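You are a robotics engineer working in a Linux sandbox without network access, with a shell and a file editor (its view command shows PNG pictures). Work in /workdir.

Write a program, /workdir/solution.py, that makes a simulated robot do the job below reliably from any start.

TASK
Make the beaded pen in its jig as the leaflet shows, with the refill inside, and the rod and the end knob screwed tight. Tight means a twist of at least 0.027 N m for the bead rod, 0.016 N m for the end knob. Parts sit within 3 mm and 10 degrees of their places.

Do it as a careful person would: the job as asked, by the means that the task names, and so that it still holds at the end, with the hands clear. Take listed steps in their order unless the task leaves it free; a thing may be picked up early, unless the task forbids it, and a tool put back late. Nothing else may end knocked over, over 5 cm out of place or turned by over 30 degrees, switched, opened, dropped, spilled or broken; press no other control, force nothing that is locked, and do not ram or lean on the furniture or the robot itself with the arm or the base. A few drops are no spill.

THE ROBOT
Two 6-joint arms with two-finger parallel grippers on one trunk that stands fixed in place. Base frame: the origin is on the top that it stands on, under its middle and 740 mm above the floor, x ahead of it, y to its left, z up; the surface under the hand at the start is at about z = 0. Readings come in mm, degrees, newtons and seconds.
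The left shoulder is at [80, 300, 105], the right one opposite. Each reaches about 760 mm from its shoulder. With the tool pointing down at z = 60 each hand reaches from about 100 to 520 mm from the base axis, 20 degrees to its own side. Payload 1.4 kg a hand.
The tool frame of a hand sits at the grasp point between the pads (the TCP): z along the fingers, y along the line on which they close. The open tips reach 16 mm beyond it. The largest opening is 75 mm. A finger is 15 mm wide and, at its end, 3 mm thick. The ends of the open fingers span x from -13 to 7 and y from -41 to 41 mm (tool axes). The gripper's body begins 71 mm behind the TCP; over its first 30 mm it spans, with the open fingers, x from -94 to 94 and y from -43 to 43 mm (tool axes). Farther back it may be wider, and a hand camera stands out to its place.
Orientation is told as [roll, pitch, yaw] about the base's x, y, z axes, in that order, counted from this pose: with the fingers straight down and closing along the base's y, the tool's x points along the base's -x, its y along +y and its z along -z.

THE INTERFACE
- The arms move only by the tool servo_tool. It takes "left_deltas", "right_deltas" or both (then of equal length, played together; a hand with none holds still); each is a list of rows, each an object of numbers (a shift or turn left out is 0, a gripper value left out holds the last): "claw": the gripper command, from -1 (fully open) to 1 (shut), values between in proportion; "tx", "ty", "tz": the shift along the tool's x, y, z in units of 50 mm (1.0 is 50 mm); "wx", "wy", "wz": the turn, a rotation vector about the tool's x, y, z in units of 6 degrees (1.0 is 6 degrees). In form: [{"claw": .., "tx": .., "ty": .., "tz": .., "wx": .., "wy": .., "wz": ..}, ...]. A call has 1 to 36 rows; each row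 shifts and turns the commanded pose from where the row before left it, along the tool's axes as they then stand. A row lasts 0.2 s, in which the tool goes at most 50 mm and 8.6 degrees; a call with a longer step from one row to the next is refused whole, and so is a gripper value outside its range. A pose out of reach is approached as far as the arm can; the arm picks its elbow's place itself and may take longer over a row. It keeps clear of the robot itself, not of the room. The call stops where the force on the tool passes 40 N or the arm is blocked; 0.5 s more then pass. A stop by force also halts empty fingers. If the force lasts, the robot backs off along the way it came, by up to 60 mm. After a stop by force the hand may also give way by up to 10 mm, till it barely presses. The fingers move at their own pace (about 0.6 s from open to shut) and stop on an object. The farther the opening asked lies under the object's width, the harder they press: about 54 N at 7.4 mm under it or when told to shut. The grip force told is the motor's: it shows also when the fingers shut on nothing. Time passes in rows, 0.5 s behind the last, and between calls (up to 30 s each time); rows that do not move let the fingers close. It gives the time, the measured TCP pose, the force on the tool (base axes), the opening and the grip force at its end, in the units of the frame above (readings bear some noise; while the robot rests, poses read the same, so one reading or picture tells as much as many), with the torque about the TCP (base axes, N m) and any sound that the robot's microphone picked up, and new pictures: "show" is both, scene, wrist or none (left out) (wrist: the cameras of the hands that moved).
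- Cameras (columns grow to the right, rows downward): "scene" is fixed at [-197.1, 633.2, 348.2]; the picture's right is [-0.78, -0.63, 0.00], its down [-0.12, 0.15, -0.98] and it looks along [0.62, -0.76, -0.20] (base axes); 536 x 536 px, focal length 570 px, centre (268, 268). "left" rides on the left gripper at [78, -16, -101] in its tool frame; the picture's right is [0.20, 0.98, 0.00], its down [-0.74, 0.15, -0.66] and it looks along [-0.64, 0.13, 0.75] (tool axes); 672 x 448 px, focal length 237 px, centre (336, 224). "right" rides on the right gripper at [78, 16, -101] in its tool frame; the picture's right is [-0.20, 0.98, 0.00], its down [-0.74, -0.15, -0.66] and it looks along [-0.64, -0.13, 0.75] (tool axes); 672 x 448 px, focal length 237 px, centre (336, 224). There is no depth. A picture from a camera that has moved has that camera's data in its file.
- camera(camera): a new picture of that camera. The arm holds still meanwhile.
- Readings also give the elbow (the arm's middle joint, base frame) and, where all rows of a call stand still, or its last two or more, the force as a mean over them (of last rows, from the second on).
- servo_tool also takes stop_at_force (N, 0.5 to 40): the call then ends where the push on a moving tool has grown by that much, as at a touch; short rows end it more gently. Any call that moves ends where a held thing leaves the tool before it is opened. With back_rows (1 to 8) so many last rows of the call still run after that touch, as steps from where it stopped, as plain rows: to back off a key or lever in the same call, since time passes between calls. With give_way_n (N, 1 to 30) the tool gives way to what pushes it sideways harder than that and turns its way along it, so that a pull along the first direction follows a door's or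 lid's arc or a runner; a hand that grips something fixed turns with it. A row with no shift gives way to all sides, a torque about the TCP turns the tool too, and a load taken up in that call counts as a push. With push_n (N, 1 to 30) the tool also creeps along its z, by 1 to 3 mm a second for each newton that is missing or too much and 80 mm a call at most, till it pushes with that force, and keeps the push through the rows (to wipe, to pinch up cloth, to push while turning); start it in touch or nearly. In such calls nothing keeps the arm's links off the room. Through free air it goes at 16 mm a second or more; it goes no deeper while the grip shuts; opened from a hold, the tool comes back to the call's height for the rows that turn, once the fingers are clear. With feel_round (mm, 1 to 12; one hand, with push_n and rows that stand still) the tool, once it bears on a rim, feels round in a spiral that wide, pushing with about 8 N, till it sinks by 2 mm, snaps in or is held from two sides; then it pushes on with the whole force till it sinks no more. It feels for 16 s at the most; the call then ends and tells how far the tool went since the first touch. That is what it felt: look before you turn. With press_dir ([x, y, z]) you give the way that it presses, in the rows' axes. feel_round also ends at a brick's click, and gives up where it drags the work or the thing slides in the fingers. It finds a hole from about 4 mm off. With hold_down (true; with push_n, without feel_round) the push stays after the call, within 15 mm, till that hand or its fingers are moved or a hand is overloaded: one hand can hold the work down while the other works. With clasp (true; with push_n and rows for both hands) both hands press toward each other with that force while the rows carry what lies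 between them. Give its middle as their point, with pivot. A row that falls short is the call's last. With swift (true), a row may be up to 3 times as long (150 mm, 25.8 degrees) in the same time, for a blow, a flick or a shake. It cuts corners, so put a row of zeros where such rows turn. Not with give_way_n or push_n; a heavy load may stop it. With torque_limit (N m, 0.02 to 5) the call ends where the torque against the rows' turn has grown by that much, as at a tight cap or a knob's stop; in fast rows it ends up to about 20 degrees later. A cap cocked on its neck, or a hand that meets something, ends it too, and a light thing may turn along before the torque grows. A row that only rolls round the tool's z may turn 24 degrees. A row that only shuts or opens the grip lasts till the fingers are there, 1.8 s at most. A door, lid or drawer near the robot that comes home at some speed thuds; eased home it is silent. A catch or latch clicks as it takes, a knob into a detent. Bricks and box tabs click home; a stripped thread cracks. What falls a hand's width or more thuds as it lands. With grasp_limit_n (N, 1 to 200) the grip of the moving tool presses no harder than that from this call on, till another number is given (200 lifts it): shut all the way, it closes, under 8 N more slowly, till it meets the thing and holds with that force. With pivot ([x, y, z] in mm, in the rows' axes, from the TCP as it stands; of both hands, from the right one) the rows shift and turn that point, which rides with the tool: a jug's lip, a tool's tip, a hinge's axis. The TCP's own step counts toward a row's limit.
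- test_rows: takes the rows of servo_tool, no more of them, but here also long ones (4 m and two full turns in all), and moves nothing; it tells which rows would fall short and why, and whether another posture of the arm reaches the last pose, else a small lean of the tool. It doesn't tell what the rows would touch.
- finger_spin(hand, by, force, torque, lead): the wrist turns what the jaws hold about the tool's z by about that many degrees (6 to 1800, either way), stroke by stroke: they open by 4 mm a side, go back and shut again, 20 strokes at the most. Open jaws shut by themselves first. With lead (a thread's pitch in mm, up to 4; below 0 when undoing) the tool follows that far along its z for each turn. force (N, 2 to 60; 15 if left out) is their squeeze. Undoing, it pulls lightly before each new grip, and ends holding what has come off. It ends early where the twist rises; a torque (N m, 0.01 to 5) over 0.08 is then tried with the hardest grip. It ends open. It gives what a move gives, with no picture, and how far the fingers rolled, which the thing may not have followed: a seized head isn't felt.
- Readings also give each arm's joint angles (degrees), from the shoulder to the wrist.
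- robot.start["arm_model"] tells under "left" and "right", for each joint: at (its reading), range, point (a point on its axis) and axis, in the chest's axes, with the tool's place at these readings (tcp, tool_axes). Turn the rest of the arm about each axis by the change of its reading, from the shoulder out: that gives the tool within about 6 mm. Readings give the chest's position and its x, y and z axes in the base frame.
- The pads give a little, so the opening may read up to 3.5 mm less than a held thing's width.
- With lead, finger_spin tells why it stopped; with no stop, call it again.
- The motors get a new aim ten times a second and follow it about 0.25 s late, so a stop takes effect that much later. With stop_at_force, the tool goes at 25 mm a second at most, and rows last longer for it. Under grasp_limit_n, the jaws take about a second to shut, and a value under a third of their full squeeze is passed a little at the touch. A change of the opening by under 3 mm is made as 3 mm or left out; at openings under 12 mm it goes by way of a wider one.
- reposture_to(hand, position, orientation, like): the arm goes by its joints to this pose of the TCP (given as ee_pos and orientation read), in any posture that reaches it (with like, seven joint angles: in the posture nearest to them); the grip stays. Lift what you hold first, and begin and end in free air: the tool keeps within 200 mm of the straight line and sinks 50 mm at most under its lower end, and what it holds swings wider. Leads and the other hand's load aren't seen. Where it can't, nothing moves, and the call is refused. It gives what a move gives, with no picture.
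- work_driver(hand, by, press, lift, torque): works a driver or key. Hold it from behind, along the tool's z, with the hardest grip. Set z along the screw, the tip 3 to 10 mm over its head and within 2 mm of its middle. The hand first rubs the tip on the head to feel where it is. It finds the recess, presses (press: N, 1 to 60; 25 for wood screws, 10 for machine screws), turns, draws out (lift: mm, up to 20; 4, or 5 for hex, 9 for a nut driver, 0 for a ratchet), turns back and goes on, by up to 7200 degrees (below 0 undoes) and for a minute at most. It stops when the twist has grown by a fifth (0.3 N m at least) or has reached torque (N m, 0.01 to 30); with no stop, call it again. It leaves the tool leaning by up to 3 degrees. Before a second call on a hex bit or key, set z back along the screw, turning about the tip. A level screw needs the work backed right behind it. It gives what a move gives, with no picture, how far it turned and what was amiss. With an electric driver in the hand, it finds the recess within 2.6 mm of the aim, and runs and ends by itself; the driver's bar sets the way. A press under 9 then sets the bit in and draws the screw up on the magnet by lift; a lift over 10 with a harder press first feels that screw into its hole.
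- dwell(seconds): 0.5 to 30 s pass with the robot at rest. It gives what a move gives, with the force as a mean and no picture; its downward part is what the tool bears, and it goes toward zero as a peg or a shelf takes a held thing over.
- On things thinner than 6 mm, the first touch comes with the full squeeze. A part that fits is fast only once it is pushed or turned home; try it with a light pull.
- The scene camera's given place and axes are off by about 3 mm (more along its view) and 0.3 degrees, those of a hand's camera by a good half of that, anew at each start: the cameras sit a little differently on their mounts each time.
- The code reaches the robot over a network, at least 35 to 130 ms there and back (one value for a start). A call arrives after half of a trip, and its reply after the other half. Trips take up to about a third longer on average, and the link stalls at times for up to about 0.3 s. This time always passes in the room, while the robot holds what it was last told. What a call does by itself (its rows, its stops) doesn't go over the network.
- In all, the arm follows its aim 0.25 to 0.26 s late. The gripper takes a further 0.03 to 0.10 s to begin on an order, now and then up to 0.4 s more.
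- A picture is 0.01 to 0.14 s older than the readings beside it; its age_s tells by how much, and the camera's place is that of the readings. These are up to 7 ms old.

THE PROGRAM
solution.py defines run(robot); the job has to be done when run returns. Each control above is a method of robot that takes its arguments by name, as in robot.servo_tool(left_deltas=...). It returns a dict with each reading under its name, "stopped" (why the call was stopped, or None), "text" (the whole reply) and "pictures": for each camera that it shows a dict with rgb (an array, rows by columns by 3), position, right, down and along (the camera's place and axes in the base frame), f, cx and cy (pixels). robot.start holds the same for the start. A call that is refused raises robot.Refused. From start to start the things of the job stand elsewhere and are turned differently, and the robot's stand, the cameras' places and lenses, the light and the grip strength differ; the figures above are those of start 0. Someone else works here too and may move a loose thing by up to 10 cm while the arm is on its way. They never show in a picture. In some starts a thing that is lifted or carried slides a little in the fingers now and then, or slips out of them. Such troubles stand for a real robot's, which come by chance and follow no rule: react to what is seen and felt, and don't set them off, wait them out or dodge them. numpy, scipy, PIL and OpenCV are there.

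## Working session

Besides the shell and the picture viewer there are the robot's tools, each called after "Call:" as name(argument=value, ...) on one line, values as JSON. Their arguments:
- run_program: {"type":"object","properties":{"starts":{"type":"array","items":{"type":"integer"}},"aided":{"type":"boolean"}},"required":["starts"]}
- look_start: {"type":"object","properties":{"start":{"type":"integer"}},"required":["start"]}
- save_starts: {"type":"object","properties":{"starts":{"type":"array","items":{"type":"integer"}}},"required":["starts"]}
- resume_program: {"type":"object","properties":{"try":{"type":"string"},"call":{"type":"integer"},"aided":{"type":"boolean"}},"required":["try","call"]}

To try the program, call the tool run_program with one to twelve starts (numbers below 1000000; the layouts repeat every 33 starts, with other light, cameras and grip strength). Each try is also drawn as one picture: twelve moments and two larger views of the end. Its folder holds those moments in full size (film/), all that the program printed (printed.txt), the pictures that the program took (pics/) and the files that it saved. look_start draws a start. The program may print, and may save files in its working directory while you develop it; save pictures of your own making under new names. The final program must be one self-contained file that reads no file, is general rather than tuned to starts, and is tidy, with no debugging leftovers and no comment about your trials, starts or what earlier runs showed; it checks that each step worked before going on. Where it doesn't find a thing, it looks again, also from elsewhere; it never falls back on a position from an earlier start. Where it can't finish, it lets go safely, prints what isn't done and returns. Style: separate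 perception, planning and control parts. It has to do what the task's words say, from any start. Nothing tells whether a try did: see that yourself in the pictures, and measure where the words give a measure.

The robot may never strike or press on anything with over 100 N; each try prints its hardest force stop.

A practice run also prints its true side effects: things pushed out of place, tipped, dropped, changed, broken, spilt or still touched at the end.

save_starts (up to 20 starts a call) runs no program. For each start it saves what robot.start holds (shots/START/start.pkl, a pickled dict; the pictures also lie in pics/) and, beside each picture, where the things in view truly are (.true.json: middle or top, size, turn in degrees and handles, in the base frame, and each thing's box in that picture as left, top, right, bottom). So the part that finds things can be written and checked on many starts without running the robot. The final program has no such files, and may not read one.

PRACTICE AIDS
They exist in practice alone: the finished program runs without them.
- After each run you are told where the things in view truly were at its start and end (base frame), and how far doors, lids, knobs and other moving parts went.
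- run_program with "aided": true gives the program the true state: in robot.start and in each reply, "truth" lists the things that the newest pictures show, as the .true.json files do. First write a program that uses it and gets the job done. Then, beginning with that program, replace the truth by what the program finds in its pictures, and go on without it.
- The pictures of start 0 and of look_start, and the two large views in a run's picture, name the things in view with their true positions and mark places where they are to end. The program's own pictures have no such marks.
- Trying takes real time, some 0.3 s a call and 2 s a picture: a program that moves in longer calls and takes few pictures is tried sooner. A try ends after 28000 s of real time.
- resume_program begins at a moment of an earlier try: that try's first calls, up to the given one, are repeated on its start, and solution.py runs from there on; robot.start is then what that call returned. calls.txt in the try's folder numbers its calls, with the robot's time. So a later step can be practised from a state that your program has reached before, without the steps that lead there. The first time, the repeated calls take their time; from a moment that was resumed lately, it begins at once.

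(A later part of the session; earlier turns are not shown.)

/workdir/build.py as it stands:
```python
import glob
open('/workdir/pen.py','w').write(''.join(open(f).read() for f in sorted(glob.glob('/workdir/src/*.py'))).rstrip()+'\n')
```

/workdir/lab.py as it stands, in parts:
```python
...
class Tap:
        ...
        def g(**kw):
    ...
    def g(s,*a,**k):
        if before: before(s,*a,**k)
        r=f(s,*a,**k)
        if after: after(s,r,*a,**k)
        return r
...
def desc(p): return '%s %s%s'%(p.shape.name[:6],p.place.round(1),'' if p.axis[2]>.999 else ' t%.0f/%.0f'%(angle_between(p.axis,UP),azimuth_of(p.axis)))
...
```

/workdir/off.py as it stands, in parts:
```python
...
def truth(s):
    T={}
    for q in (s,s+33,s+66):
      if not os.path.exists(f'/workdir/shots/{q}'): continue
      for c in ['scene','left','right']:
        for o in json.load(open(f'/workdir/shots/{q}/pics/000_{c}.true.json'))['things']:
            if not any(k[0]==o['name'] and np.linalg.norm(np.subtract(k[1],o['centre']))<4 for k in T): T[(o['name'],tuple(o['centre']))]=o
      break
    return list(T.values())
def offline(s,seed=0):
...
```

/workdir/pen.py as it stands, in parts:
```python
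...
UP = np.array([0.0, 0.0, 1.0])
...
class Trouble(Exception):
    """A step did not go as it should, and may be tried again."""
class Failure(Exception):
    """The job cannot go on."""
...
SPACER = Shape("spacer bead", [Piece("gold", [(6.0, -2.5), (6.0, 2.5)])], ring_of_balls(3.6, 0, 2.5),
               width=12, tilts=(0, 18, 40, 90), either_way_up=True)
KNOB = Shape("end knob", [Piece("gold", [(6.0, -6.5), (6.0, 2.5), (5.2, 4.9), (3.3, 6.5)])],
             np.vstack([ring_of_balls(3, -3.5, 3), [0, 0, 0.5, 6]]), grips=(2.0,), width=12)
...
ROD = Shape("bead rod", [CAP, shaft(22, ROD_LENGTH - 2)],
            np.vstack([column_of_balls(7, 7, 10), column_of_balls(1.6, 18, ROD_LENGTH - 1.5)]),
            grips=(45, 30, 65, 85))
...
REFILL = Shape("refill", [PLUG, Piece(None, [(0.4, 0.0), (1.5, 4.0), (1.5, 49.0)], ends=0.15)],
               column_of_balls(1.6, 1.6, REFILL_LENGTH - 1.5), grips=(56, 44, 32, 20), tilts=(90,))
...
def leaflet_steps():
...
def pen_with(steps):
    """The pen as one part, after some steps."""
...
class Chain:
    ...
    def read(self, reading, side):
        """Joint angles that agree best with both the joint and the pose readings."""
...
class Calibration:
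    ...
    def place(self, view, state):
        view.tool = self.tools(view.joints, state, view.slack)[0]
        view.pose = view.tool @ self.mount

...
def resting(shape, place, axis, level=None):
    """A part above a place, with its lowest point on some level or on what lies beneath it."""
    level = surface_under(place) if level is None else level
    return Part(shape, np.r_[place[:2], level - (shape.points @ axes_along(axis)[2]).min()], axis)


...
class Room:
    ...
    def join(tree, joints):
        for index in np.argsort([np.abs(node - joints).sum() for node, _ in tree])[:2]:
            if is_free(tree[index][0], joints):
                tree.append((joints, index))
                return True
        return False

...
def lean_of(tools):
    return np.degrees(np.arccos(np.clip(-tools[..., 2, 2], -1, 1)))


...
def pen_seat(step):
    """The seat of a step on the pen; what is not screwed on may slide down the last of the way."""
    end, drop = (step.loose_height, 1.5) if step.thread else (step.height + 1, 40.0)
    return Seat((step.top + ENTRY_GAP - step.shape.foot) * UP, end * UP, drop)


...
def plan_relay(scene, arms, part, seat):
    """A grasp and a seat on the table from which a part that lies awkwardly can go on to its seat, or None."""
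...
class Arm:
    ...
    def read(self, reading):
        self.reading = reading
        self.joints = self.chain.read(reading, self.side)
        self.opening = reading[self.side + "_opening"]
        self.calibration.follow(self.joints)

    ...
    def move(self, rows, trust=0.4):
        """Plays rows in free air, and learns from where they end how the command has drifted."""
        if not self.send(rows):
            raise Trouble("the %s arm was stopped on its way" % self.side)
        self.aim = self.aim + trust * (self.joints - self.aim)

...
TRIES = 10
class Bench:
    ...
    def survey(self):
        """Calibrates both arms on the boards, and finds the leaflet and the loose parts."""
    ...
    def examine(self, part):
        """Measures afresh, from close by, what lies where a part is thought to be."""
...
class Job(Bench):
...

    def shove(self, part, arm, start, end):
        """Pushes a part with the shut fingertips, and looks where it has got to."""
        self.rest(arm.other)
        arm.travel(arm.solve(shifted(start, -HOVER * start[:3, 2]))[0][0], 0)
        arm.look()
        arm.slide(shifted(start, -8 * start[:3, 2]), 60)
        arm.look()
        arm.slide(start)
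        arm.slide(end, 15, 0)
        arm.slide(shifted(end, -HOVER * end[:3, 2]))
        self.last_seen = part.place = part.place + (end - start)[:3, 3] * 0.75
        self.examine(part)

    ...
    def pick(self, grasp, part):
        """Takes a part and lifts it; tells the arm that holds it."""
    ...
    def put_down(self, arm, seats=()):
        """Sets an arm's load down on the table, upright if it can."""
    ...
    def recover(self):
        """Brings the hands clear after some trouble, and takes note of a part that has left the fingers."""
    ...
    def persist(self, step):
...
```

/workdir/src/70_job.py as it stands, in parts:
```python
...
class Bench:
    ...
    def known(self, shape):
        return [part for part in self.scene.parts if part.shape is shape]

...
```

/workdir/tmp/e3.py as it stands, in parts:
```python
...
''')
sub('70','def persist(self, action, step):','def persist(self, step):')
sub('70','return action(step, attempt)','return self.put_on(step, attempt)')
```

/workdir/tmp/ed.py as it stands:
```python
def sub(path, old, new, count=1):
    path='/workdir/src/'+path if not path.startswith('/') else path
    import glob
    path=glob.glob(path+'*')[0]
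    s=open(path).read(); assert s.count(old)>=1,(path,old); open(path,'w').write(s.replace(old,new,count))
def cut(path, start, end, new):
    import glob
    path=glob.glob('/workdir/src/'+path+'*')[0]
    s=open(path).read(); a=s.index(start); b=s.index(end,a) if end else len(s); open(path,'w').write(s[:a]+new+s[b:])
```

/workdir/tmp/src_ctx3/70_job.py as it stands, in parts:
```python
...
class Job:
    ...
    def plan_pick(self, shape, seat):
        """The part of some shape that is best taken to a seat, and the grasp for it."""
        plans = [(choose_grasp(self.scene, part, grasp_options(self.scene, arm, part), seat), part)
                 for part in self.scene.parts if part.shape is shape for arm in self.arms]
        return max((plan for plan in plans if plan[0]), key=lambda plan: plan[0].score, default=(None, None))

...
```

```bash
cd /workdir && cat > tmp/r8.py <<'E'
import sys; sys.path.insert(0,'/workdir')
from off import *
steps=leaflet_steps()
for s in map(int,sys.argv[1:]):
    job=offline(s); loose=[p for p in job.scene.parts if p.shape not in(ROD,REFILL)]
    for k,st in enumerate(steps):
        if k<2 or st.shape is SPACER: continue
        for p in job.known(st.shape):
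            if np.linalg.norm(p.place[:2])>90: continue
            later=replace(job.scene,pen=pen_with(steps[:k]),parts=[q for q in loose if q.shape not in [x.shape for x in steps[2:k] if x.shape is not SPACER]])
            t=time.time(); g=plan_pick(later,job.arms,p,pen_seat(st),[plain_grasps]); o=g or plan_pick(later,job.arms,p,pen_seat(st),[odd_grasps]); t1=time.time()
            f=lambda g:g and '%s %.1f lean %.0f'%(g.arm.side,g.score,lean_of(g.tool))
            line='%d %s r%.0f | later plain %s odd %s (%.0fs)'%(s,desc(p),np.linalg.norm(p.place[:2]),f(g),None if g else f(o),t1-t)
            if not g or g.score<5:
                r=plan_relay(job.scene,job.arms,p,pen_seat(st)); line+=' | now %s -> %s (%.0fs)'%(r and f(r[0]),r and r[1].end,time.time()-t1)
            print(line,flush=True)
E
export OMP_NUM_THREADS=1 OPENBLAS_NUM_THREADS=1; (timeout 550 python3 tmp/r8.py $(seq 0 16) > tmp/o1.txt 2>&1 &) ; timeout 550 python3 tmp/r8.py $(seq 17 32) > tmp/o2.txt 2>&1; sleep 20; cat tmp/o1.txt tmp/o2.txt; sed -n '/def persist/,$p' src/70_job.py | head -45
```

```text
1 purple [-20.  73.   7.] r76 | later plain left 8.7 lean 30 odd None (1s)
2 teal b [  8. -38.  15.] r39 | later plain right 2.9 lean 45 odd None (0s) | now left 7.0 lean 45 -> [-160.  -60.    7.] (1s)
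2 pink b [ 65. -26.  10.] r70 | later plain left 7.6 lean 25 odd None (1s)
4 end kn [64.  16.   6.5] r66 | later plain left 6.9 lean 25 odd None (1s)
6 teal b [ 40. -55.   7.] r68 | later plain right 7.0 lean 30 odd None (1s)
7 teal b [-73. -31.   7.] r79 | later plain left 9.6 lean 25 odd None (1s)
8 pink b [-69. -31.  10.] r76 | later plain left 8.9 lean 25 odd None (1s)
9 pink b [51. 40. 10.] r65 | later plain left 3.4 lean 20 odd None (0s) | now left 8.1 lean 25 -> [-160.  -20.   10.] (1s)
10 end kn [-30.  -24.   14.5] r38 | later plain right 4.7 lean 45 odd None (0s) | now left 6.0 lean 0 -> [-160.    40.     6.5] (1s)
14 pink b [-55.  26.  10.] r61 | later plain left 7.9 lean 35 odd None (0s)
15 end kn [ 5.  84.   6.5] r84 | later plain left 9.0 lean 25 odd None (1s)
16 yellow [-8. 89.  7.] r89 | later plain left 9.5 lean 25 odd None (1s)
16 purple [71. -3.  7.] r71 | later plain left 8.0 lean 25 odd None (1s)
17 yellow [ 13. -32.  15.] r35 | later plain None odd right -0.1 lean 32 (2s) | now left 4.5 lean 10 -> [-160.   40.    7.] (1s)
18 yellow [-32. -75.   8.] t80/113 r82 | later plain left 5.7 lean 30 odd None (1s)
18 purple [-70.   3.   7.] r70 | later plain left 8.2 lean 30 odd None (1s)
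20 purple [ 73. -41.   7.] r84 | later plain right 7.5 lean 30 odd None (1s)
21 purple [-76.  40.   7.] r86 | later plain left 8.9 lean 25 odd None (1s)
21 end kn [  5.  -30.   14.5] r30 | later plain None odd None (2s) | now left 4.9 lean 5 -> [-160.    40.     6.5] (1s)
22 yellow [79.  30.   7.9] t60/-94 r85 | later plain right 5.5 lean 10 odd None (1s)
22 purple [-43.  78.   7.] r89 | later plain left 8.5 lean 30 odd None (1s)
24 purple [72. 48.  7.] r87 | later plain left 8.8 lean 25 odd None (1s)
27 yellow [-24.  -78.    7.9] t60/14 r82 | later plain right 7.2 lean 5 odd None (1s)
28 end kn [-58.    6.    6.5] r58 | later plain left 6.4 lean 45 odd None (0s)
29 yellow [-59.   8.   7.] r60 | later plain right 7.8 lean 40 odd None (0s)
31 yellow [  1. -63.   7.] r63 | later plain left 5.8 lean 25 odd None (1s)
31 purple [-7. 78.  8.] t80/-26 r78 | later plain left 6.1 lean 5 odd None (0s)
32 pink b [  8. -34.  18.] r35 | later plain right 4.0 lean 40 odd None (0s) | now left 7.3 lean 10 -> [-160.   40.   10.] (1s)
32 purple [48. 70.  7.] r85 | later plain left 8.4 lean 25 odd None (1s)
    def persist(self, step):
        for attempt in range(TRIES):
            try:
                if attempt:
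                    self.recover()
                return self.put_on(step)
            except Trouble as trouble:
                print("Trying again, as %s." % trouble)
        raise Failure("the %s does not go on" % step.shape.name)

    def put_on(self, step):
        """Takes up a step from wherever the attempt before has left it."""
        holder = next((arm for arm in self.arms if arm.load), None)
        self.misses += 1
        if holder and self.misses >= 3:
            self.examine(self.put_down(holder))
        if holder or not self.lifted or not self.is_on(step):
            self.bring(step)
            if not self.is_on(step):
                raise Trouble("the %s does not show on the pen" % step.shape.name)
        if step.thread:
            self.screw(step)

    def carry_out(self):
        self.survey()
        for step in leaflet_steps():
            self.last_seen, self.lifted, self.heights = None, False, []
            self.persist(step)
            self.done.append(step)
        self.straighten(self.done[-1])

    def clear_away(self):
        """Puts down what is still held, and takes both hands away."""
        if self.scene.base is None:
            return
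        self.recover()
        for arm in self.arms:
            if arm.load:
                self.put_down(arm)
        for arm in self.arms:
            self.rest(arm)


def run(robot):
    job = Job(robot)
```

```bash
cd /workdir && cp -r src tmp/src_ctx8b && python3 - <<'E'
import sys; sys.path.insert(0,'tmp')
from ed import *
sub('70_job','''    def shove(self, part, arm, start, end):''','''    def barred(self, step):
        """A part for a step that lies so near the jig that the pen will be in the way when its turn comes, or None."""
        steps = leaflet_steps()
        later = replace(self.scene, pen=pen_with(steps[:steps.index(step)]))
        return next((part for part in self.known(step.shape) if np.linalg.norm(part.place[:2]) < 55
                     and not plan_pick(later, self.arms, part, pen_seat(step), [plain_grasps])), None)

    def set_aside(self, step):
        """Moves such a part out to the open table while the pen is still low."""
        for arm in self.arms:
            if arm.load:
                self.put_down(arm)
        part = self.barred(step)
        if part and not part.examined:
            self.examine(part)
            part = self.barred(step)
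        plan = part and plan_relay(self.scene, self.arms, part, pen_seat(step))
        if plan:
            self.put_down(self.pick(plan[0], part), [plan[1]])

    def shove(self, part, arm, start, end):''')
sub('70_job','''    def persist(self, step):
        for attempt in range(TRIES):
            try:
                if attempt:
                    self.recover()
                return self.put_on(step)
''','''    def persist(self, action, step):
        for attempt in range(TRIES):
            try:
                if attempt:
                    self.recover()
                return action(step)
''')
sub('70_job','''        raise Failure("the %s does not go on" % step.shape.name)

    def put_on''','''        raise Failure("every attempt with the %s fails" % step.shape.name)

    def put_on''')
sub('70_job','''        self.survey()
        for step in leaflet_steps():
            self.last_seen, self.lifted, self.heights = None, False, []
            self.persist(step)
''','''        self.survey()
        for step in leaflet_steps():
            self.persist(self.set_aside, step)
        for step in leaflet_steps():
            self.last_seen, self.lifted, self.heights = None, False, []
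            self.persist(self.put_on, step)
''')
sub('60_arm','''            raise Trouble("the %s arm was stopped on its way" % self.side)
''','''            raise Trouble("the %s arm did not arrive (%s)" % (self.side, self.reading["stopped"] or "it is off course"))
''')
E
python3 build.py; awk 'length>120' pen.py; cat > tmp/r9.py <<'E'
import sys; sys.path.insert(0,'/workdir')
from off import *
for s in range(33):
    job=offline(s)
    if s==26: job.scene.parts=[p for p in job.scene.parts if p.shape is not KNOB]+[resting(KNOB,np.array([33,8,15.]),UP)]
    t=time.time()
    for st in leaflet_steps():
        p=job.barred(st)
        if p: r=plan_relay(job.scene,job.arms,p,pen_seat(st)); print(s,desc(p),r and (r[0].arm.side,round(r[0].score,1),round(lean_of(r[0].tool)),r[1].end),'%.0fs'%(time.time()-t),flush=True)
E
timeout 500 python3 tmp/r9.py; python3 - <<'E'
import glob,json,numpy as np
np.set_printoptions(precision=0,suppress=True)
prev={}; out=[]
for f in sorted(glob.glob('/workdir/runs/042_start290/pics/*t.json')):
    j=json.load(open(f)); p=np.array(j['position']); k=f.split('_')[-1][0]
    if k=='r' and (k not in prev or np.linalg.norm(p-prev[k])>20): out.append('%s%s'%(f.split('/')[-1][:3],p))
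    prev[k]=p
print(' '.join(out))
E
```

```text
17 yellow [ 13. -32.  15.] ('left', np.float64(4.5), 10, array([-160.,   40.,    7.])) 1s
21 end kn [  5.  -30.   14.5] ('left', np.float64(4.9), 5, array([-160. ,   40. ,    6.5])) 1s
26 end kn [33.   8.  14.5] ('left', np.float64(5.5), 5, array([-160. ,   40. ,    6.5])) 1s
000[ 324. -281.  223.] 023[ 129. -255.  280.] 025[ 265. -412.  257.] 028[ 171. -178.  263.] 030[  87. -107.  261.] 032[208. -83. 240.] 035[ 228. -285.  242.] 037[  98. -300.  252.] 055[ 213. -149.  208.] 228[ 116. -188.  122.] 232[ 128. -172.   77.] 241[246. -70. 261.] 262[231. -85. 210.] 265[ 178. -291.  130.] 269[ 194. -281.   84.] 280[246. -71. 260.] 301[225. -79. 220.] 316[ 345. -180.  266.] 338[ 228. -222.  140.] 343[ 245. -226.   93.] 350[251. -66. 271.] 364[234. -78. 255.] 367[ 312. -429.  122.] 371[ 316. -409.   77.] 381[244. -68. 262.] 404[231. -82. 254.] 407[204. -86. 144.] 412[219. -94.  96.] 419[250. -67. 271.] 433[238. -78. 278.] 448[ 395. -214.  249.] 466[279.  40. 204.] 468[ 348. -165.  196.] 474[294. -77. 145.] 476[291. -49. 113.] 482[322.  21. 210.] 484[ 416. -151.  221.] 490[ 463. -163.   73.] 494[ 442. -133.   38.] 500[ 464. -157.   74.] 504[ 440. -130.   39.] 513[231. -81. 219.] 528[ 208. -109.  222.] 532[197. -75. 233.] 534[ 352. -153.  265.] 536[ 348. -126.  222.] 628[198. -75. 232.] 630[ 351. -152.  264.] 632[ 348. -125.  221.] 664[199. -75. 232.]
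```

```bash
cd /workdir && python3 build.py && cp pen.py tmp/pen_v4.py && cp pen.py solution.py && wc -l solution.py && python3 -c "import ast;ast.parse(open('solution.py').read())" && diff tmp/pen_v3.py solution.py
```

```text
2392 solution.py
1815c1815
<             raise Trouble("the %s arm was stopped on its way" % self.side)
---
>             raise Trouble("the %s arm did not arrive (%s)" % (self.side, self.reading["stopped"] or "it is off course"))
2062a2063,2082
>     def barred(self, step):
>         """A part for a step that lies so near the jig that the pen will be in the way when its turn comes, or None."""
>         steps = leaflet_steps()
>         later = replace(self.scene, pen=pen_with(steps[:steps.index(step)]))
>         return next((part for part in self.known(step.shape) if np.linalg.norm(part.place[:2]) < 55
>                      and not plan_pick(later, self.arms, part, pen_seat(step), [plain_grasps])), None)
> 
>     def set_aside(self, step):
>         """Moves such a part out to the open table while the pen is still low."""
>         for arm in self.arms:
>             if arm.load:
>                 self.put_down(arm)
>         part = self.barred(step)
>         if part and not part.examined:
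>             self.examine(part)
>             part = self.barred(step)
>         plan = part and plan_relay(self.scene, self.arms, part, pen_seat(step))
>         if plan:
>             self.put_down(self.pick(plan[0], part), [plan[1]])
> 
2319c2339
<     def persist(self, step):
---
>     def persist(self, action, step):
2324c2344
<                 return self.put_on(step)
---
>                 return action(step)
2327c2347
<         raise Failure("the %s does not go on" % step.shape.name)
---
>         raise Failure("every attempt with the %s fails" % step.shape.name)
2344a2365,2366
>             self.persist(self.set_aside, step)
>         for step in leaflet_steps():
2346c2368
<             self.persist(step)
---
>             self.persist(self.put_on, step)
```

Call:
run_program(starts=[318,314,323,315,351,300,303,306,309,312,326,329])

```text
start 318: the program ran to its end; ended at 1141 s after 624 calls; force stops 0; side effects: none; picture: runs/043_start318/film.png
truly, at the start (base frame, mm): ink refill middle [339.0, 155.0, 39.0], turned -90.0 degrees; teal bead middle [328.0, -347.0, 7.0], turned -147.0 degrees; spacer bead middle [325.0, -170.0, 11.0], turned -96.0 degrees; pink bead middle [312.0, -113.0, 10.0], turned 45.0 degrees; spacer bead middle [375.0, -182.0, 11.0], turned -79.0 degrees; yellow bead middle [441.0, 165.0, 7.0], turned -150.0 degrees; spacer bead middle [353.0, -251.0, 11.0], turned -71.0 degrees; purple bead middle [264.0, 40.0, 7.0], turned 97.0 degrees; bead rod middle [340.0, 200.0, 58.0], turned -90.0 degrees; end knob middle [345.0, -30.0, 15.0], turned -98.0 degrees; white bead middle [385.0, -255.0, 24.0], turned -90.0 degrees; orange bead middle [340.0, -210.0, 24.0], turned -90.0 degrees; pen barrel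 middle [340.0, 0.0, 44.0], turned -90.0 degrees; leaflet middle [617.0, -42.0, 133.0], turned -85.0 degrees
truly, at the end (base frame, mm): teal bead middle [340.0, 0.0, 97.0], turned -95.0 degrees; spacer bead middle [340.0, 0.0, 151.0], turned -85.0 degrees; pink bead middle [340.0, 0.0, 119.0], turned 48.0 degrees; spacer bead middle [340.0, 0.0, 107.0], turned -87.0 degrees; yellow bead middle [340.0, 0.0, 141.0], turned 174.0 degrees; spacer bead middle [340.0, 0.0, 131.0], turned -37.0 degrees; purple bead middle [340.0, 0.0, 160.0], turned 75.0 degrees; bead rod middle [340.0, 0.0, 124.0], turned -130.0 degrees; end knob middle [340.0, 0.0, 175.0], turned -78.0 degrees; orange bead middle [340.0, -210.0, 24.0], turned -90.0 degrees; white bead middle [385.0, -255.0, 24.0], turned -90.0 degrees; pen barrel middle [340.0, 0.0, 44.0], turned -97.0 degrees
The pen is complete.

start 314: the program ran to its end; ended at 1145 s after 627 calls; force stops 0; side effects: none; picture: runs/043_start314/film.png
truly, at the start (base frame, mm): ink refill middle [339.0, 155.0, 39.0], turned -90.0 degrees; teal bead middle [233.0, -333.0, 7.0], turned 138.0 degrees; spacer bead middle [355.0, -169.0, 11.0], turned -102.0 degrees; pink bead middle [456.0, -37.0, 10.0], turned -126.0 degrees; spacer bead middle [313.0, -169.0, 11.0], turned -62.0 degrees; yellow bead middle [353.0, -32.0, 15.0], turned -169.0 degrees; spacer bead middle [324.0, -258.0, 11.0], turned -91.0 degrees; purple bead middle [307.0, 100.0, 7.0], turned -18.0 degrees; bead rod middle [340.0, 200.0, 58.0], turned -90.0 degrees; end knob middle [219.0, 116.0, 7.0], turned -133.0 degrees; white bead middle [385.0, -255.0, 24.0], turned -90.0 degrees; orange bead middle [340.0, -210.0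, 24.0], turned -90.0 degrees; pen barrel middle [340.0, 0.0, 44.0], turned -90.0 degrees; leaflet middle [635.0, 54.0, 133.0], turned -101.0 degrees
truly, at the end (base frame, mm): teal bead middle [340.0, 1.0, 97.0], turned 147.0 degrees; spacer bead middle [340.0, 0.0, 151.0], turned -72.0 degrees; pink bead middle [340.0, 0.0, 119.0], turned -120.0 degrees; spacer bead middle [340.0, 0.0, 107.0], turned -51.0 degrees; yellow bead middle [340.0, 0.0, 141.0], turned -163.0 degrees; spacer bead middle [340.0, 0.0, 131.0], turned -62.0 degrees; purple bead middle [340.0, 0.0, 160.0], turned -25.0 degrees; bead rod middle [340.0, 0.0, 124.0], turned -124.0 degrees; end knob middle [340.0, 0.0, 175.0], turned -140.0 degrees; orange bead middle [340.0, -210.0, 24.0], turned -90.0 degrees; white bead middle [385.0, -255.0, 24.0], turned -90.0 degrees; pen barrel middle [340.0, 0.0, 44.0], turned -97.0 degrees
The pen is complete.

start 323: the program ran to its end; ended at 1141 s after 614 calls; force stops 0; side effects: none; picture: runs/043_start323/film.png
truly, at the start (base frame, mm): ink refill middle [339.0, 155.0, 39.0], turned -90.0 degrees; teal bead middle [216.0, -94.0, 7.0], turned -60.0 degrees; spacer bead middle [305.0, -170.0, 11.0], turned -95.0 degrees; pink bead middle [220.0, 66.0, 10.0], turned -91.0 degrees; spacer bead middle [354.0, -254.0, 11.0], turned -113.0 degrees; yellow bead middle [363.0, -299.0, 7.0], turned -54.0 degrees; spacer bead middle [306.0, -240.0, 11.0], turned -70.0 degrees; purple bead middle [475.0, 10.0, 7.0], turned 161.0 degrees; bead rod middle [340.0, 200.0, 58.0], turned -90.0 degrees; end knob middle [373.0, 8.0, 15.0], turned 39.0 degrees; white bead middle [385.0, -255.0, 24.0], turned -90.0 degrees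; orange bead middle [340.0, -210.0, 24.0], turned -90.0 degrees; pen barrel middle [340.0, 0.0, 44.0], turned -90.0 degrees; leaflet middle [650.0, 23.0, 133.0], turned -96.0 degrees
truly, at the end (base frame, mm): teal bead middle [340.0, 0.0, 97.0], turned -72.0 degrees; spacer bead middle [340.0, 0.0, 151.0], turned -28.0 degrees; pink bead middle [340.0, 0.0, 119.0], turned -83.0 degrees; spacer bead middle [340.0, 0.0, 131.0], turned -69.0 degrees; yellow bead middle [340.0, 0.0, 141.0], turned 62.0 degrees; spacer bead middle [340.0, 0.0, 107.0], turned -30.0 degrees; purple bead middle [340.0, 0.0, 160.0], turned 149.0 degrees; bead rod middle [340.0, 0.0, 124.0], turned -125.0 degrees; end knob middle [340.0, 0.0, 175.0], turned -45.0 degrees; orange bead middle [340.0, -210.0, 24.0], turned -90.0 degrees; white bead middle [385.0, -255.0, 24.0], turned -90.0 degrees; pen barrel middle [340.0, 0.0, 44.0], turned -97.0 degrees
The pen is complete.

start 315: the program ran to its end; ended at 1067 s after 560 calls; force stops 0; side effects: none; picture: runs/043_start315/film.png
truly, at the start (base frame, mm): ink refill middle [339.0, 155.0, 39.0], turned -90.0 degrees; teal bead middle [205.0, 56.0, 7.0], turned -84.0 degrees; spacer bead middle [313.0, -169.0, 11.0], turned -76.0 degrees; pink bead middle [433.0, -96.0, 10.0], turned -146.0 degrees; spacer bead middle [319.0, -246.0, 11.0], turned -87.0 degrees; yellow bead middle [308.0, -75.0, 7.0], turned -172.0 degrees; purple bead middle [270.0, 3.0, 7.0], turned 45.0 degrees; bead rod middle [340.0, 200.0, 58.0], turned -90.0 degrees; end knob middle [419.0, 58.0, 7.0], turned -63.0 degrees; white bead middle [385.0, -255.0, 24.0], turned -90.0 degrees; orange bead middle [340.0, -210.0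, 24.0], turned -90.0 degrees; pen barrel middle [340.0, 0.0, 44.0], turned -90.0 degrees; leaflet middle [620.0, 25.0, 133.0], turned -103.0 degrees
truly, at the end (base frame, mm): teal bead middle [340.0, 0.0, 97.0], turned -67.0 degrees; spacer bead middle [340.0, 0.0, 131.0], turned -44.0 degrees; pink bead middle [340.0, 0.0, 119.0], turned -129.0 degrees; spacer bead middle [340.0, 0.0, 107.0], turned -50.0 degrees; yellow bead middle [340.0, 0.0, 141.0], turned -57.0 degrees; spacer bead middle [340.0, 0.0, 151.0], turned -87.0 degrees; purple bead middle [340.0, 0.0, 160.0], turned 26.0 degrees; bead rod middle [340.0, 0.0, 124.0], turned -126.0 degrees; end knob middle [340.0, 0.0, 175.0], turned -84.0 degrees; orange bead middle [340.0, -210.0, 24.0], turned -90.0 degrees; white bead middle [385.0, -255.0, 24.0], turned -90.0 degrees; pen barrel middle [340.0, 0.0, 44.0], turned -97.0 degrees
The pen is complete.

start 351: the program ran to its end; ended at 1057 s after 579 calls; force stops 0; side effects: none; picture: runs/043_start351/film.png
truly, at the start (base frame, mm): ink refill middle [339.0, 155.0, 39.0], turned -90.0 degrees; teal bead middle [328.0, -347.0, 7.0], turned -147.0 degrees; spacer bead middle [325.0, -170.0, 11.0], turned -96.0 degrees; pink bead middle [312.0, -113.0, 10.0], turned 45.0 degrees; spacer bead middle [375.0, -182.0, 11.0], turned -79.0 degrees; yellow bead middle [441.0, 165.0, 7.0], turned -150.0 degrees; spacer bead middle [353.0, -251.0, 11.0], turned -71.0 degrees; bead rod middle [340.0, 200.0, 58.0], turned -90.0 degrees; white bead middle [385.0, -255.0, 24.0], turned -90.0 degrees; orange bead middle [340.0, -210.0, 24.0], turned -90.0 degrees; pen barrel middle [340.0, 0.0, 44.0], turned -90.0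 degrees; leaflet middle [617.0, -42.0, 133.0], turned -85.0 degrees
truly, at the end (base frame, mm): teal bead middle [340.0, 0.0, 97.0], turned -92.0 degrees; spacer bead middle [340.0, 0.0, 151.0], turned -75.0 degrees; pink bead middle [340.0, 0.0, 119.0], turned 47.0 degrees; spacer bead middle [340.0, 0.0, 107.0], turned -90.0 degrees; yellow bead middle [340.0, 0.0, 141.0], turned 168.0 degrees; spacer bead middle [340.0, 0.0, 131.0], turned -45.0 degrees; purple bead middle [339.0, 0.0, 160.0], turned 80.0 degrees; bead rod middle [340.0, 0.0, 124.0], turned -125.0 degrees; end knob middle [340.0, 0.0, 175.0], turned -90.0 degrees; orange bead middle [340.0, -210.0, 24.0], turned -90.0 degrees; white bead middle [385.0, -255.0, 24.0], turned -90.0 degrees; pen barrel middle [340.0, 0.0, 44.0], turned -97.0 degrees
The pen is complete.

start 300: the program ran to its end; ended at 1114 s after 578 calls; force stops 0; side effects: none; picture: runs/043_start300/film.png
truly, at the start (base frame, mm): ink refill middle [289.0, 155.0, 39.0], turned -90.0 degrees; teal bead middle [387.0, -246.0, 7.0], turned 90.0 degrees; spacer bead middle [261.0, -169.0, 11.0], turned -97.0 degrees; pink bead middle [188.0, 22.0, 10.0], turned 12.0 degrees; yellow bead middle [375.0, -306.0, 7.0], turned -126.0 degrees; purple bead middle [176.0, -130.0, 7.0], turned 48.0 degrees; bead rod middle [290.0, 200.0, 58.0], turned -90.0 degrees; end knob middle [358.0, 138.0, 7.0], turned -141.0 degrees; white bead middle [335.0, -255.0, 24.0], turned -90.0 degrees; orange bead middle [290.0, -210.0, 24.0], turned -90.0 degrees; leaflet middle [551.0, 105.0, 133.0], turned -102.0 degrees; pen barrel middle [290.0, 0.0, 44.0], turned -90.0 degrees
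truly, at the end (base frame, mm): teal bead middle [290.0, 0.0, 97.0], turned 141.0 degrees; spacer bead middle [290.0, 0.0, 131.0], turned -68.0 degrees; pink bead middle [290.0, 0.0, 119.0], turned 20.0 degrees; spacer bead middle [290.0, 0.0, 107.0], turned -114.0 degrees; yellow bead middle [290.0, 0.0, 141.0], turned -76.0 degrees; spacer bead middle [290.0, 0.0, 151.0], turned -27.0 degrees; purple bead middle [290.0, 0.0, 160.0], turned 64.0 degrees; bead rod middle [290.0, 0.0, 124.0], turned -125.0 degrees; end knob middle [290.0, 0.0, 175.0], turned -170.0 degrees; white bead middle [335.0, -255.0, 24.0], turned -90.0 degrees; orange bead middle [290.0, -210.0, 24.0], turned -90.0 degrees; pen barrel middle [290.0, 0.0, 44.0], turned -96.0 degrees; leaflet middle [551.0, 105.0, 133.0], turned -102.0 degrees
Trying again, as the teal bead is not where it was.
The pen is complete.

start 303: the program ran to its end; ended at 1105 s after 585 calls; force stops 0; side effects: none; picture: runs/043_start303/film.png
truly, at the start (base frame, mm): ink refill middle [339.0, 205.0, 39.0], turned -90.0 degrees; teal bead middle [380.0, -5.0, 7.0], turned 129.0 degrees; spacer bead middle [312.0, -124.0, 11.0], turned -66.0 degrees; pink bead middle [247.0, 25.0, 10.0], turned -83.0 degrees; spacer bead middle [305.0, -202.0, 11.0], turned -89.0 degrees; yellow bead middle [291.0, -288.0, 7.0], turned -33.0 degrees; spacer bead middle [304.0, -156.0, 14.0], turned -75.0 degrees; purple bead middle [212.0, 117.0, 7.0], turned 84.0 degrees; bead rod middle [340.0, 250.0, 58.0], turned -90.0 degrees; end knob middle [410.0, 345.0, 7.0], turned 118.0 degrees; white bead middle [385.0, -205.0, 24.0], turned -90.0 degrees; orange bead middle [340.0, -160.0, 24.0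], turned -90.0 degrees; pen barrel middle [340.0, 50.0, 44.0], turned -90.0 degrees; leaflet middle [593.0, 7.0, 133.0], turned -74.0 degrees
truly, at the end (base frame, mm): teal bead middle [340.0, 50.0, 97.0], turned 52.0 degrees; spacer bead middle [340.0, 49.0, 107.0], turned -25.0 degrees; pink bead middle [340.0, 50.0, 119.0], turned -77.0 degrees; spacer bead middle [340.0, 50.0, 131.0], turned -73.0 degrees; yellow bead middle [340.0, 50.0, 141.0], turned 39.0 degrees; spacer bead middle [340.0, 50.0, 151.0], turned -72.0 degrees; purple bead middle [340.0, 50.0, 160.0], turned 75.0 degrees; bead rod middle [340.0, 50.0, 124.0], turned -127.0 degrees; end knob middle [340.0, 50.0, 175.0], turned 60.0 degrees; white bead middle [385.0, -205.0, 24.0], turned -90.0 degrees; orange bead middle [340.0, -160.0, 24.0], turned -90.0 degrees; pen barrel middle [340.0, 50.0, 44.0], turned -96.0 degrees
Trying again, as the spacer bead looks different from close by.
The pen is complete.

start 306: the program ran to its end; ended at 1075 s after 593 calls; force stops 0; side effects: none; picture: runs/043_start306/film.png
truly, at the start (base frame, mm): ink refill middle [339.0, 205.0, 39.0], turned -90.0 degrees; teal bead middle [203.0, -197.0, 7.0], turned -126.0 degrees; spacer bead middle [295.0, -115.0, 20.0], turned -90.0 degrees; pink bead middle [391.0, 90.0, 10.0], turned 144.0 degrees; yellow bead middle [464.0, -161.0, 7.0], turned 97.0 degrees; purple bead middle [310.0, -42.0, 7.0], turned 152.0 degrees; bead rod middle [340.0, 250.0, 58.0], turned -90.0 degrees; end knob middle [337.0, 283.0, 15.0], turned -28.0 degrees; white bead middle [385.0, -205.0, 24.0], turned -90.0 degrees; orange bead middle [340.0, -160.0, 24.0], turned -90.0 degrees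; leaflet middle [557.0, 148.0, 133.0], turned -98.0 degrees; pen barrel middle [340.0, 50.0, 44.0], turned -90.0 degrees
truly, at the end (base frame, mm): teal bead middle [340.0, 50.0, 97.0], turned -158.0 degrees; spacer bead middle [340.0, 50.0, 131.0], turned -96.0 degrees; pink bead middle [340.0, 50.0, 119.0], turned 133.0 degrees; spacer bead middle [340.0, 50.0, 151.0], turned -75.0 degrees; yellow bead middle [340.0, 50.0, 141.0], turned 117.0 degrees; spacer bead middle [340.0, 50.0, 107.0], turned -154.0 degrees; purple bead middle [340.0, 50.0, 160.0], turned 153.0 degrees; bead rod middle [340.0, 50.0, 124.0], turned -125.0 degrees; end knob middle [340.0, 50.0, 175.0], turned 22.0 degrees; white bead middle [385.0, -205.0, 24.0], turned -90.0 degrees; orange bead middle [340.0, -160.0, 24.0], turned -90.0 degrees; pen barrel middle [340.0, 50.0, 44.0], turned -97.0 degrees; leaflet middle [557.0, 148.0, 133.0], turned -98.0 degrees
Trying again, as the spacer bead is not where it was.
The pen is complete.

start 309: the program ran to its end; ended at 1100 s after 590 calls; force stops 0; side effects: none; picture: runs/043_start309/film.png
truly, at the start (base frame, mm): ink refill middle [339.0, 155.0, 39.0], turned -90.0 degrees; teal bead middle [294.0, 115.0, 7.0], turned 132.0 degrees; spacer bead middle [310.0, -164.0, 11.0], turned -75.0 degrees; pink bead middle [405.0, 116.0, 10.0], turned -22.0 degrees; spacer bead middle [295.0, -255.0, 20.0], turned -90.0 degrees; yellow bead middle [196.0, -248.0, 7.0], turned -149.0 degrees; spacer bead middle [293.0, -221.0, 11.0], turned -88.0 degrees; purple bead middle [336.0, 111.0, 7.0], turned 93.0 degrees; bead rod middle [340.0, 200.0, 58.0], turned -90.0 degrees; end knob middle [422.0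, -74.0, 7.0], turned 73.0 degrees; white bead middle [385.0, -255.0, 24.0], turned -90.0 degrees; orange bead middle [340.0, -210.0, 24.0], turned -90.0 degrees; leaflet middle [555.0, -41.0, 133.0], turned -93.0 degrees; pen barrel middle [340.0, 0.0, 44.0], turned -90.0 degrees
truly, at the end (base frame, mm): teal bead middle [340.0, 0.0, 97.0], turned 130.0 degrees; spacer bead middle [340.0, 0.0, 107.0], turned -28.0 degrees; pink bead middle [340.0, 0.0, 119.0], turned -51.0 degrees; spacer bead middle [340.0, 0.0, 131.0], turned -68.0 degrees; yellow bead middle [340.0, 0.0, 141.0], turned -180.0 degrees; spacer bead middle [340.0, 0.0, 151.0], turned -122.0 degrees; purple bead middle [340.0, 0.0, 160.0], turned 66.0 degrees; bead rod middle [340.0, 0.0, 124.0], turned -126.0 degrees; end knob middle [340.0, 0.0, 175.0], turned 82.0 degrees; orange bead middle [340.0, -210.0, 24.0], turned -90.0 degrees; white bead middle [385.0, -255.0, 24.0], turned -90.0 degrees; pen barrel middle [340.0, 0.0, 44.0], turned -97.0 degrees; leaflet middle [555.0, -41.0, 133.0], turned -93.0 degrees
Trying again, as the teal bead did not go on.
Trying again, as the right arm did not arrive (it is off course).
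Trying again, as the purple bead is not where it was.
The pen is complete.

start 312: the program ran to its end; ended at 1173 s after 639 calls; force stops 0; side effects: none; picture: runs/043_start312/film.png
truly, at the start (base frame, mm): ink refill middle [339.0, 205.0, 39.0], turned -90.0 degrees; teal bead middle [271.0, -270.0, 7.0], turned 58.0 degrees; spacer bead middle [315.0, -126.0, 11.0], turned -94.0 degrees; pink bead middle [370.0, -150.0, 18.0], turned 122.0 degrees; spacer bead middle [331.0, -207.0, 14.0], turned -82.0 degrees; yellow bead middle [440.0, -34.0, 7.0], turned -49.0 degrees; spacer bead middle [301.0, -167.0, 14.0], turned -103.0 degrees; purple bead middle [231.0, 164.0, 7.0], turned 63.0 degrees; bead rod middle [340.0, 250.0, 58.0], turned -90.0 degrees; end knob middle [345.0, 134.0, 7.0], turned 5.0 degrees; white bead middle [385.0, -205.0, 24.0], turned -90.0 degrees; orange bead middle [340.0, -160.0, 24.0], turned -90.0 degrees; pen barrel middle [340.0, 50.0, 44.0], turned -90.0 degrees; leaflet middle [622.0, -51.0, 133.0], turned -78.0 degrees
truly, at the end (base frame, mm): teal bead middle [340.0, 50.0, 97.0], turned 124.0 degrees; spacer bead middle [340.0, 50.0, 107.0], turned -100.0 degrees; pink bead middle [340.0, 50.0, 119.0], turned -148.0 degrees; spacer bead middle [340.0, 50.0, 151.0], turned -70.0 degrees; yellow bead middle [340.0, 50.0, 141.0], turned -40.0 degrees; spacer bead middle [340.0, 50.0, 131.0], turned -5.0 degrees; purple bead middle [340.0, 50.0, 160.0], turned 15.0 degrees; bead rod middle [340.0, 50.0, 124.0], turned -129.0 degrees; end knob middle [340.0, 50.0, 175.0], turned -11.0 degrees; white bead middle [385.0, -205.0, 24.0], turned -90.0 degrees; orange bead middle [340.0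, -160.0, 24.0], turned -90.0 degrees
Trying again, as the spacer bead cannot go on the pen as it is held.
The pen is complete.

start 326: the program ran to its end; ended at 1031 s after 577 calls; force stops 0; side effects: none; picture: runs/043_start326/film.png
truly, at the start (base frame, mm): ink refill middle [339.0, 105.0, 39.0], turned -90.0 degrees; teal bead middle [233.0, -244.0, 7.0], turned 93.0 degrees; spacer bead middle [353.0, -219.0, 11.0], turned -95.0 degrees; pink bead middle [451.0, -53.0, 10.0], turned 99.0 degrees; spacer bead middle [313.0, -293.0, 11.0], turned -119.0 degrees; yellow bead middle [281.0, -42.0, 7.0], turned 50.0 degrees; spacer bead middle [306.0, -248.0, 11.0], turned -97.0 degrees; purple bead middle [437.0, -117.0, 7.0], turned -172.0 degrees; bead rod middle [340.0, 150.0, 58.0], turned -90.0 degrees; end knob middle [260.0, 40.0, 7.0], turned 145.0 degrees; white bead middle [385.0, -305.0, 24.0], turned -90.0 degrees; orange bead middle [340.0, -260.0, 24.0], turned -90.0 degrees; pen barrel middle [340.0, -50.0, 44.0], turned -90.0 degrees; leaflet middle [587.0, 41.0, 133.0], turned -87.0 degrees
truly, at the end (base frame, mm): teal bead middle [340.0, -50.0, 97.0], turned 156.0 degrees; spacer bead middle [340.0, -50.0, 151.0], turned -33.0 degrees; pink bead middle [340.0, -50.0, 119.0], turned 103.0 degrees; spacer bead middle [340.0, -50.0, 107.0], turned -74.0 degrees; yellow bead middle [340.0, -50.0, 141.0], turned 82.0 degrees; spacer bead middle [340.0, -50.0, 131.0], turned -78.0 degrees; purple bead middle [340.0, -50.0, 160.0], turned -161.0 degrees; bead rod middle [340.0, -50.0, 124.0], turned -121.0 degrees; end knob middle [340.0, -50.0, 175.0], turned 140.0 degrees; orange bead middle [340.0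, -260.0, 24.0], turned -90.0 degrees; white bead middle [385.0, -305.0, 24.0], turned -90.0 degrees; pen barrel middle [340.0, -50.0, 44.0], turned -97.0 degrees
The pen is complete.

start 329: the program ran to its end; ended at 1157 s after 579 calls; force stops 0; side effects: none; picture: runs/043_start329/film.png
truly, at the start (base frame, mm): ink refill middle [339.0, 155.0, 39.0], turned -90.0 degrees; teal bead middle [421.0, -184.0, 7.0], turned -53.0 degrees; spacer bead middle [318.0, -178.0, 11.0], turned -94.0 degrees; pink bead middle [348.0, -34.0, 18.0], turned 83.0 degrees; spacer bead middle [295.0, -255.0, 20.0], turned -90.0 degrees; yellow bead middle [471.0, -210.0, 7.0], turned -56.0 degrees; spacer bead middle [368.0, -178.0, 11.0], turned -100.0 degrees; purple bead middle [388.0, 70.0, 7.0], turned -97.0 degrees; bead rod middle [340.0, 200.0, 58.0], turned -90.0 degrees; end knob middle [211.0, -19.0, 7.0], turned 89.0 degrees; white bead middle [385.0, -255.0, 24.0], turned -90.0 degrees; orange bead middle [340.0, -210.0, 24.0], turned -90.0 degrees; leaflet middle [593.0, 80.0, 133.0], turned -106.0 degrees; pen barrel middle [340.0, 0.0, 44.0], turned -90.0 degrees
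truly, at the end (base frame, mm): teal bead middle [340.0, 0.0, 97.0], turned -14.0 degrees; spacer bead middle [340.0, 0.0, 107.0], turned -66.0 degrees; pink bead middle [340.0, 0.0, 119.0], turned 19.0 degrees; spacer bead middle [340.0, 0.0, 151.0], turned -59.0 degrees; yellow bead middle [340.0, 0.0, 141.0], turned -25.0 degrees; spacer bead middle [340.0, 0.0, 131.0], turned -73.0 degrees; purple bead middle [340.0, 0.0, 160.0], turned -115.0 degrees; bead rod middle [340.0, 0.0, 124.0], turned -124.0 degrees; end knob middle [340.0, 0.0, 175.0], turned 67.0 degrees; orange bead middle [340.0, -210.0, 24.0], turned -90.0 degrees; white bead middle [385.0, -255.0, 24.0], turned -90.0 degrees; pen barrel middle [340.0, 0.0, 44.0], turned -96.0 degrees; leaflet middle [593.0, 80.0, 133.0], turned -106.0 degrees
The pen is complete.
```

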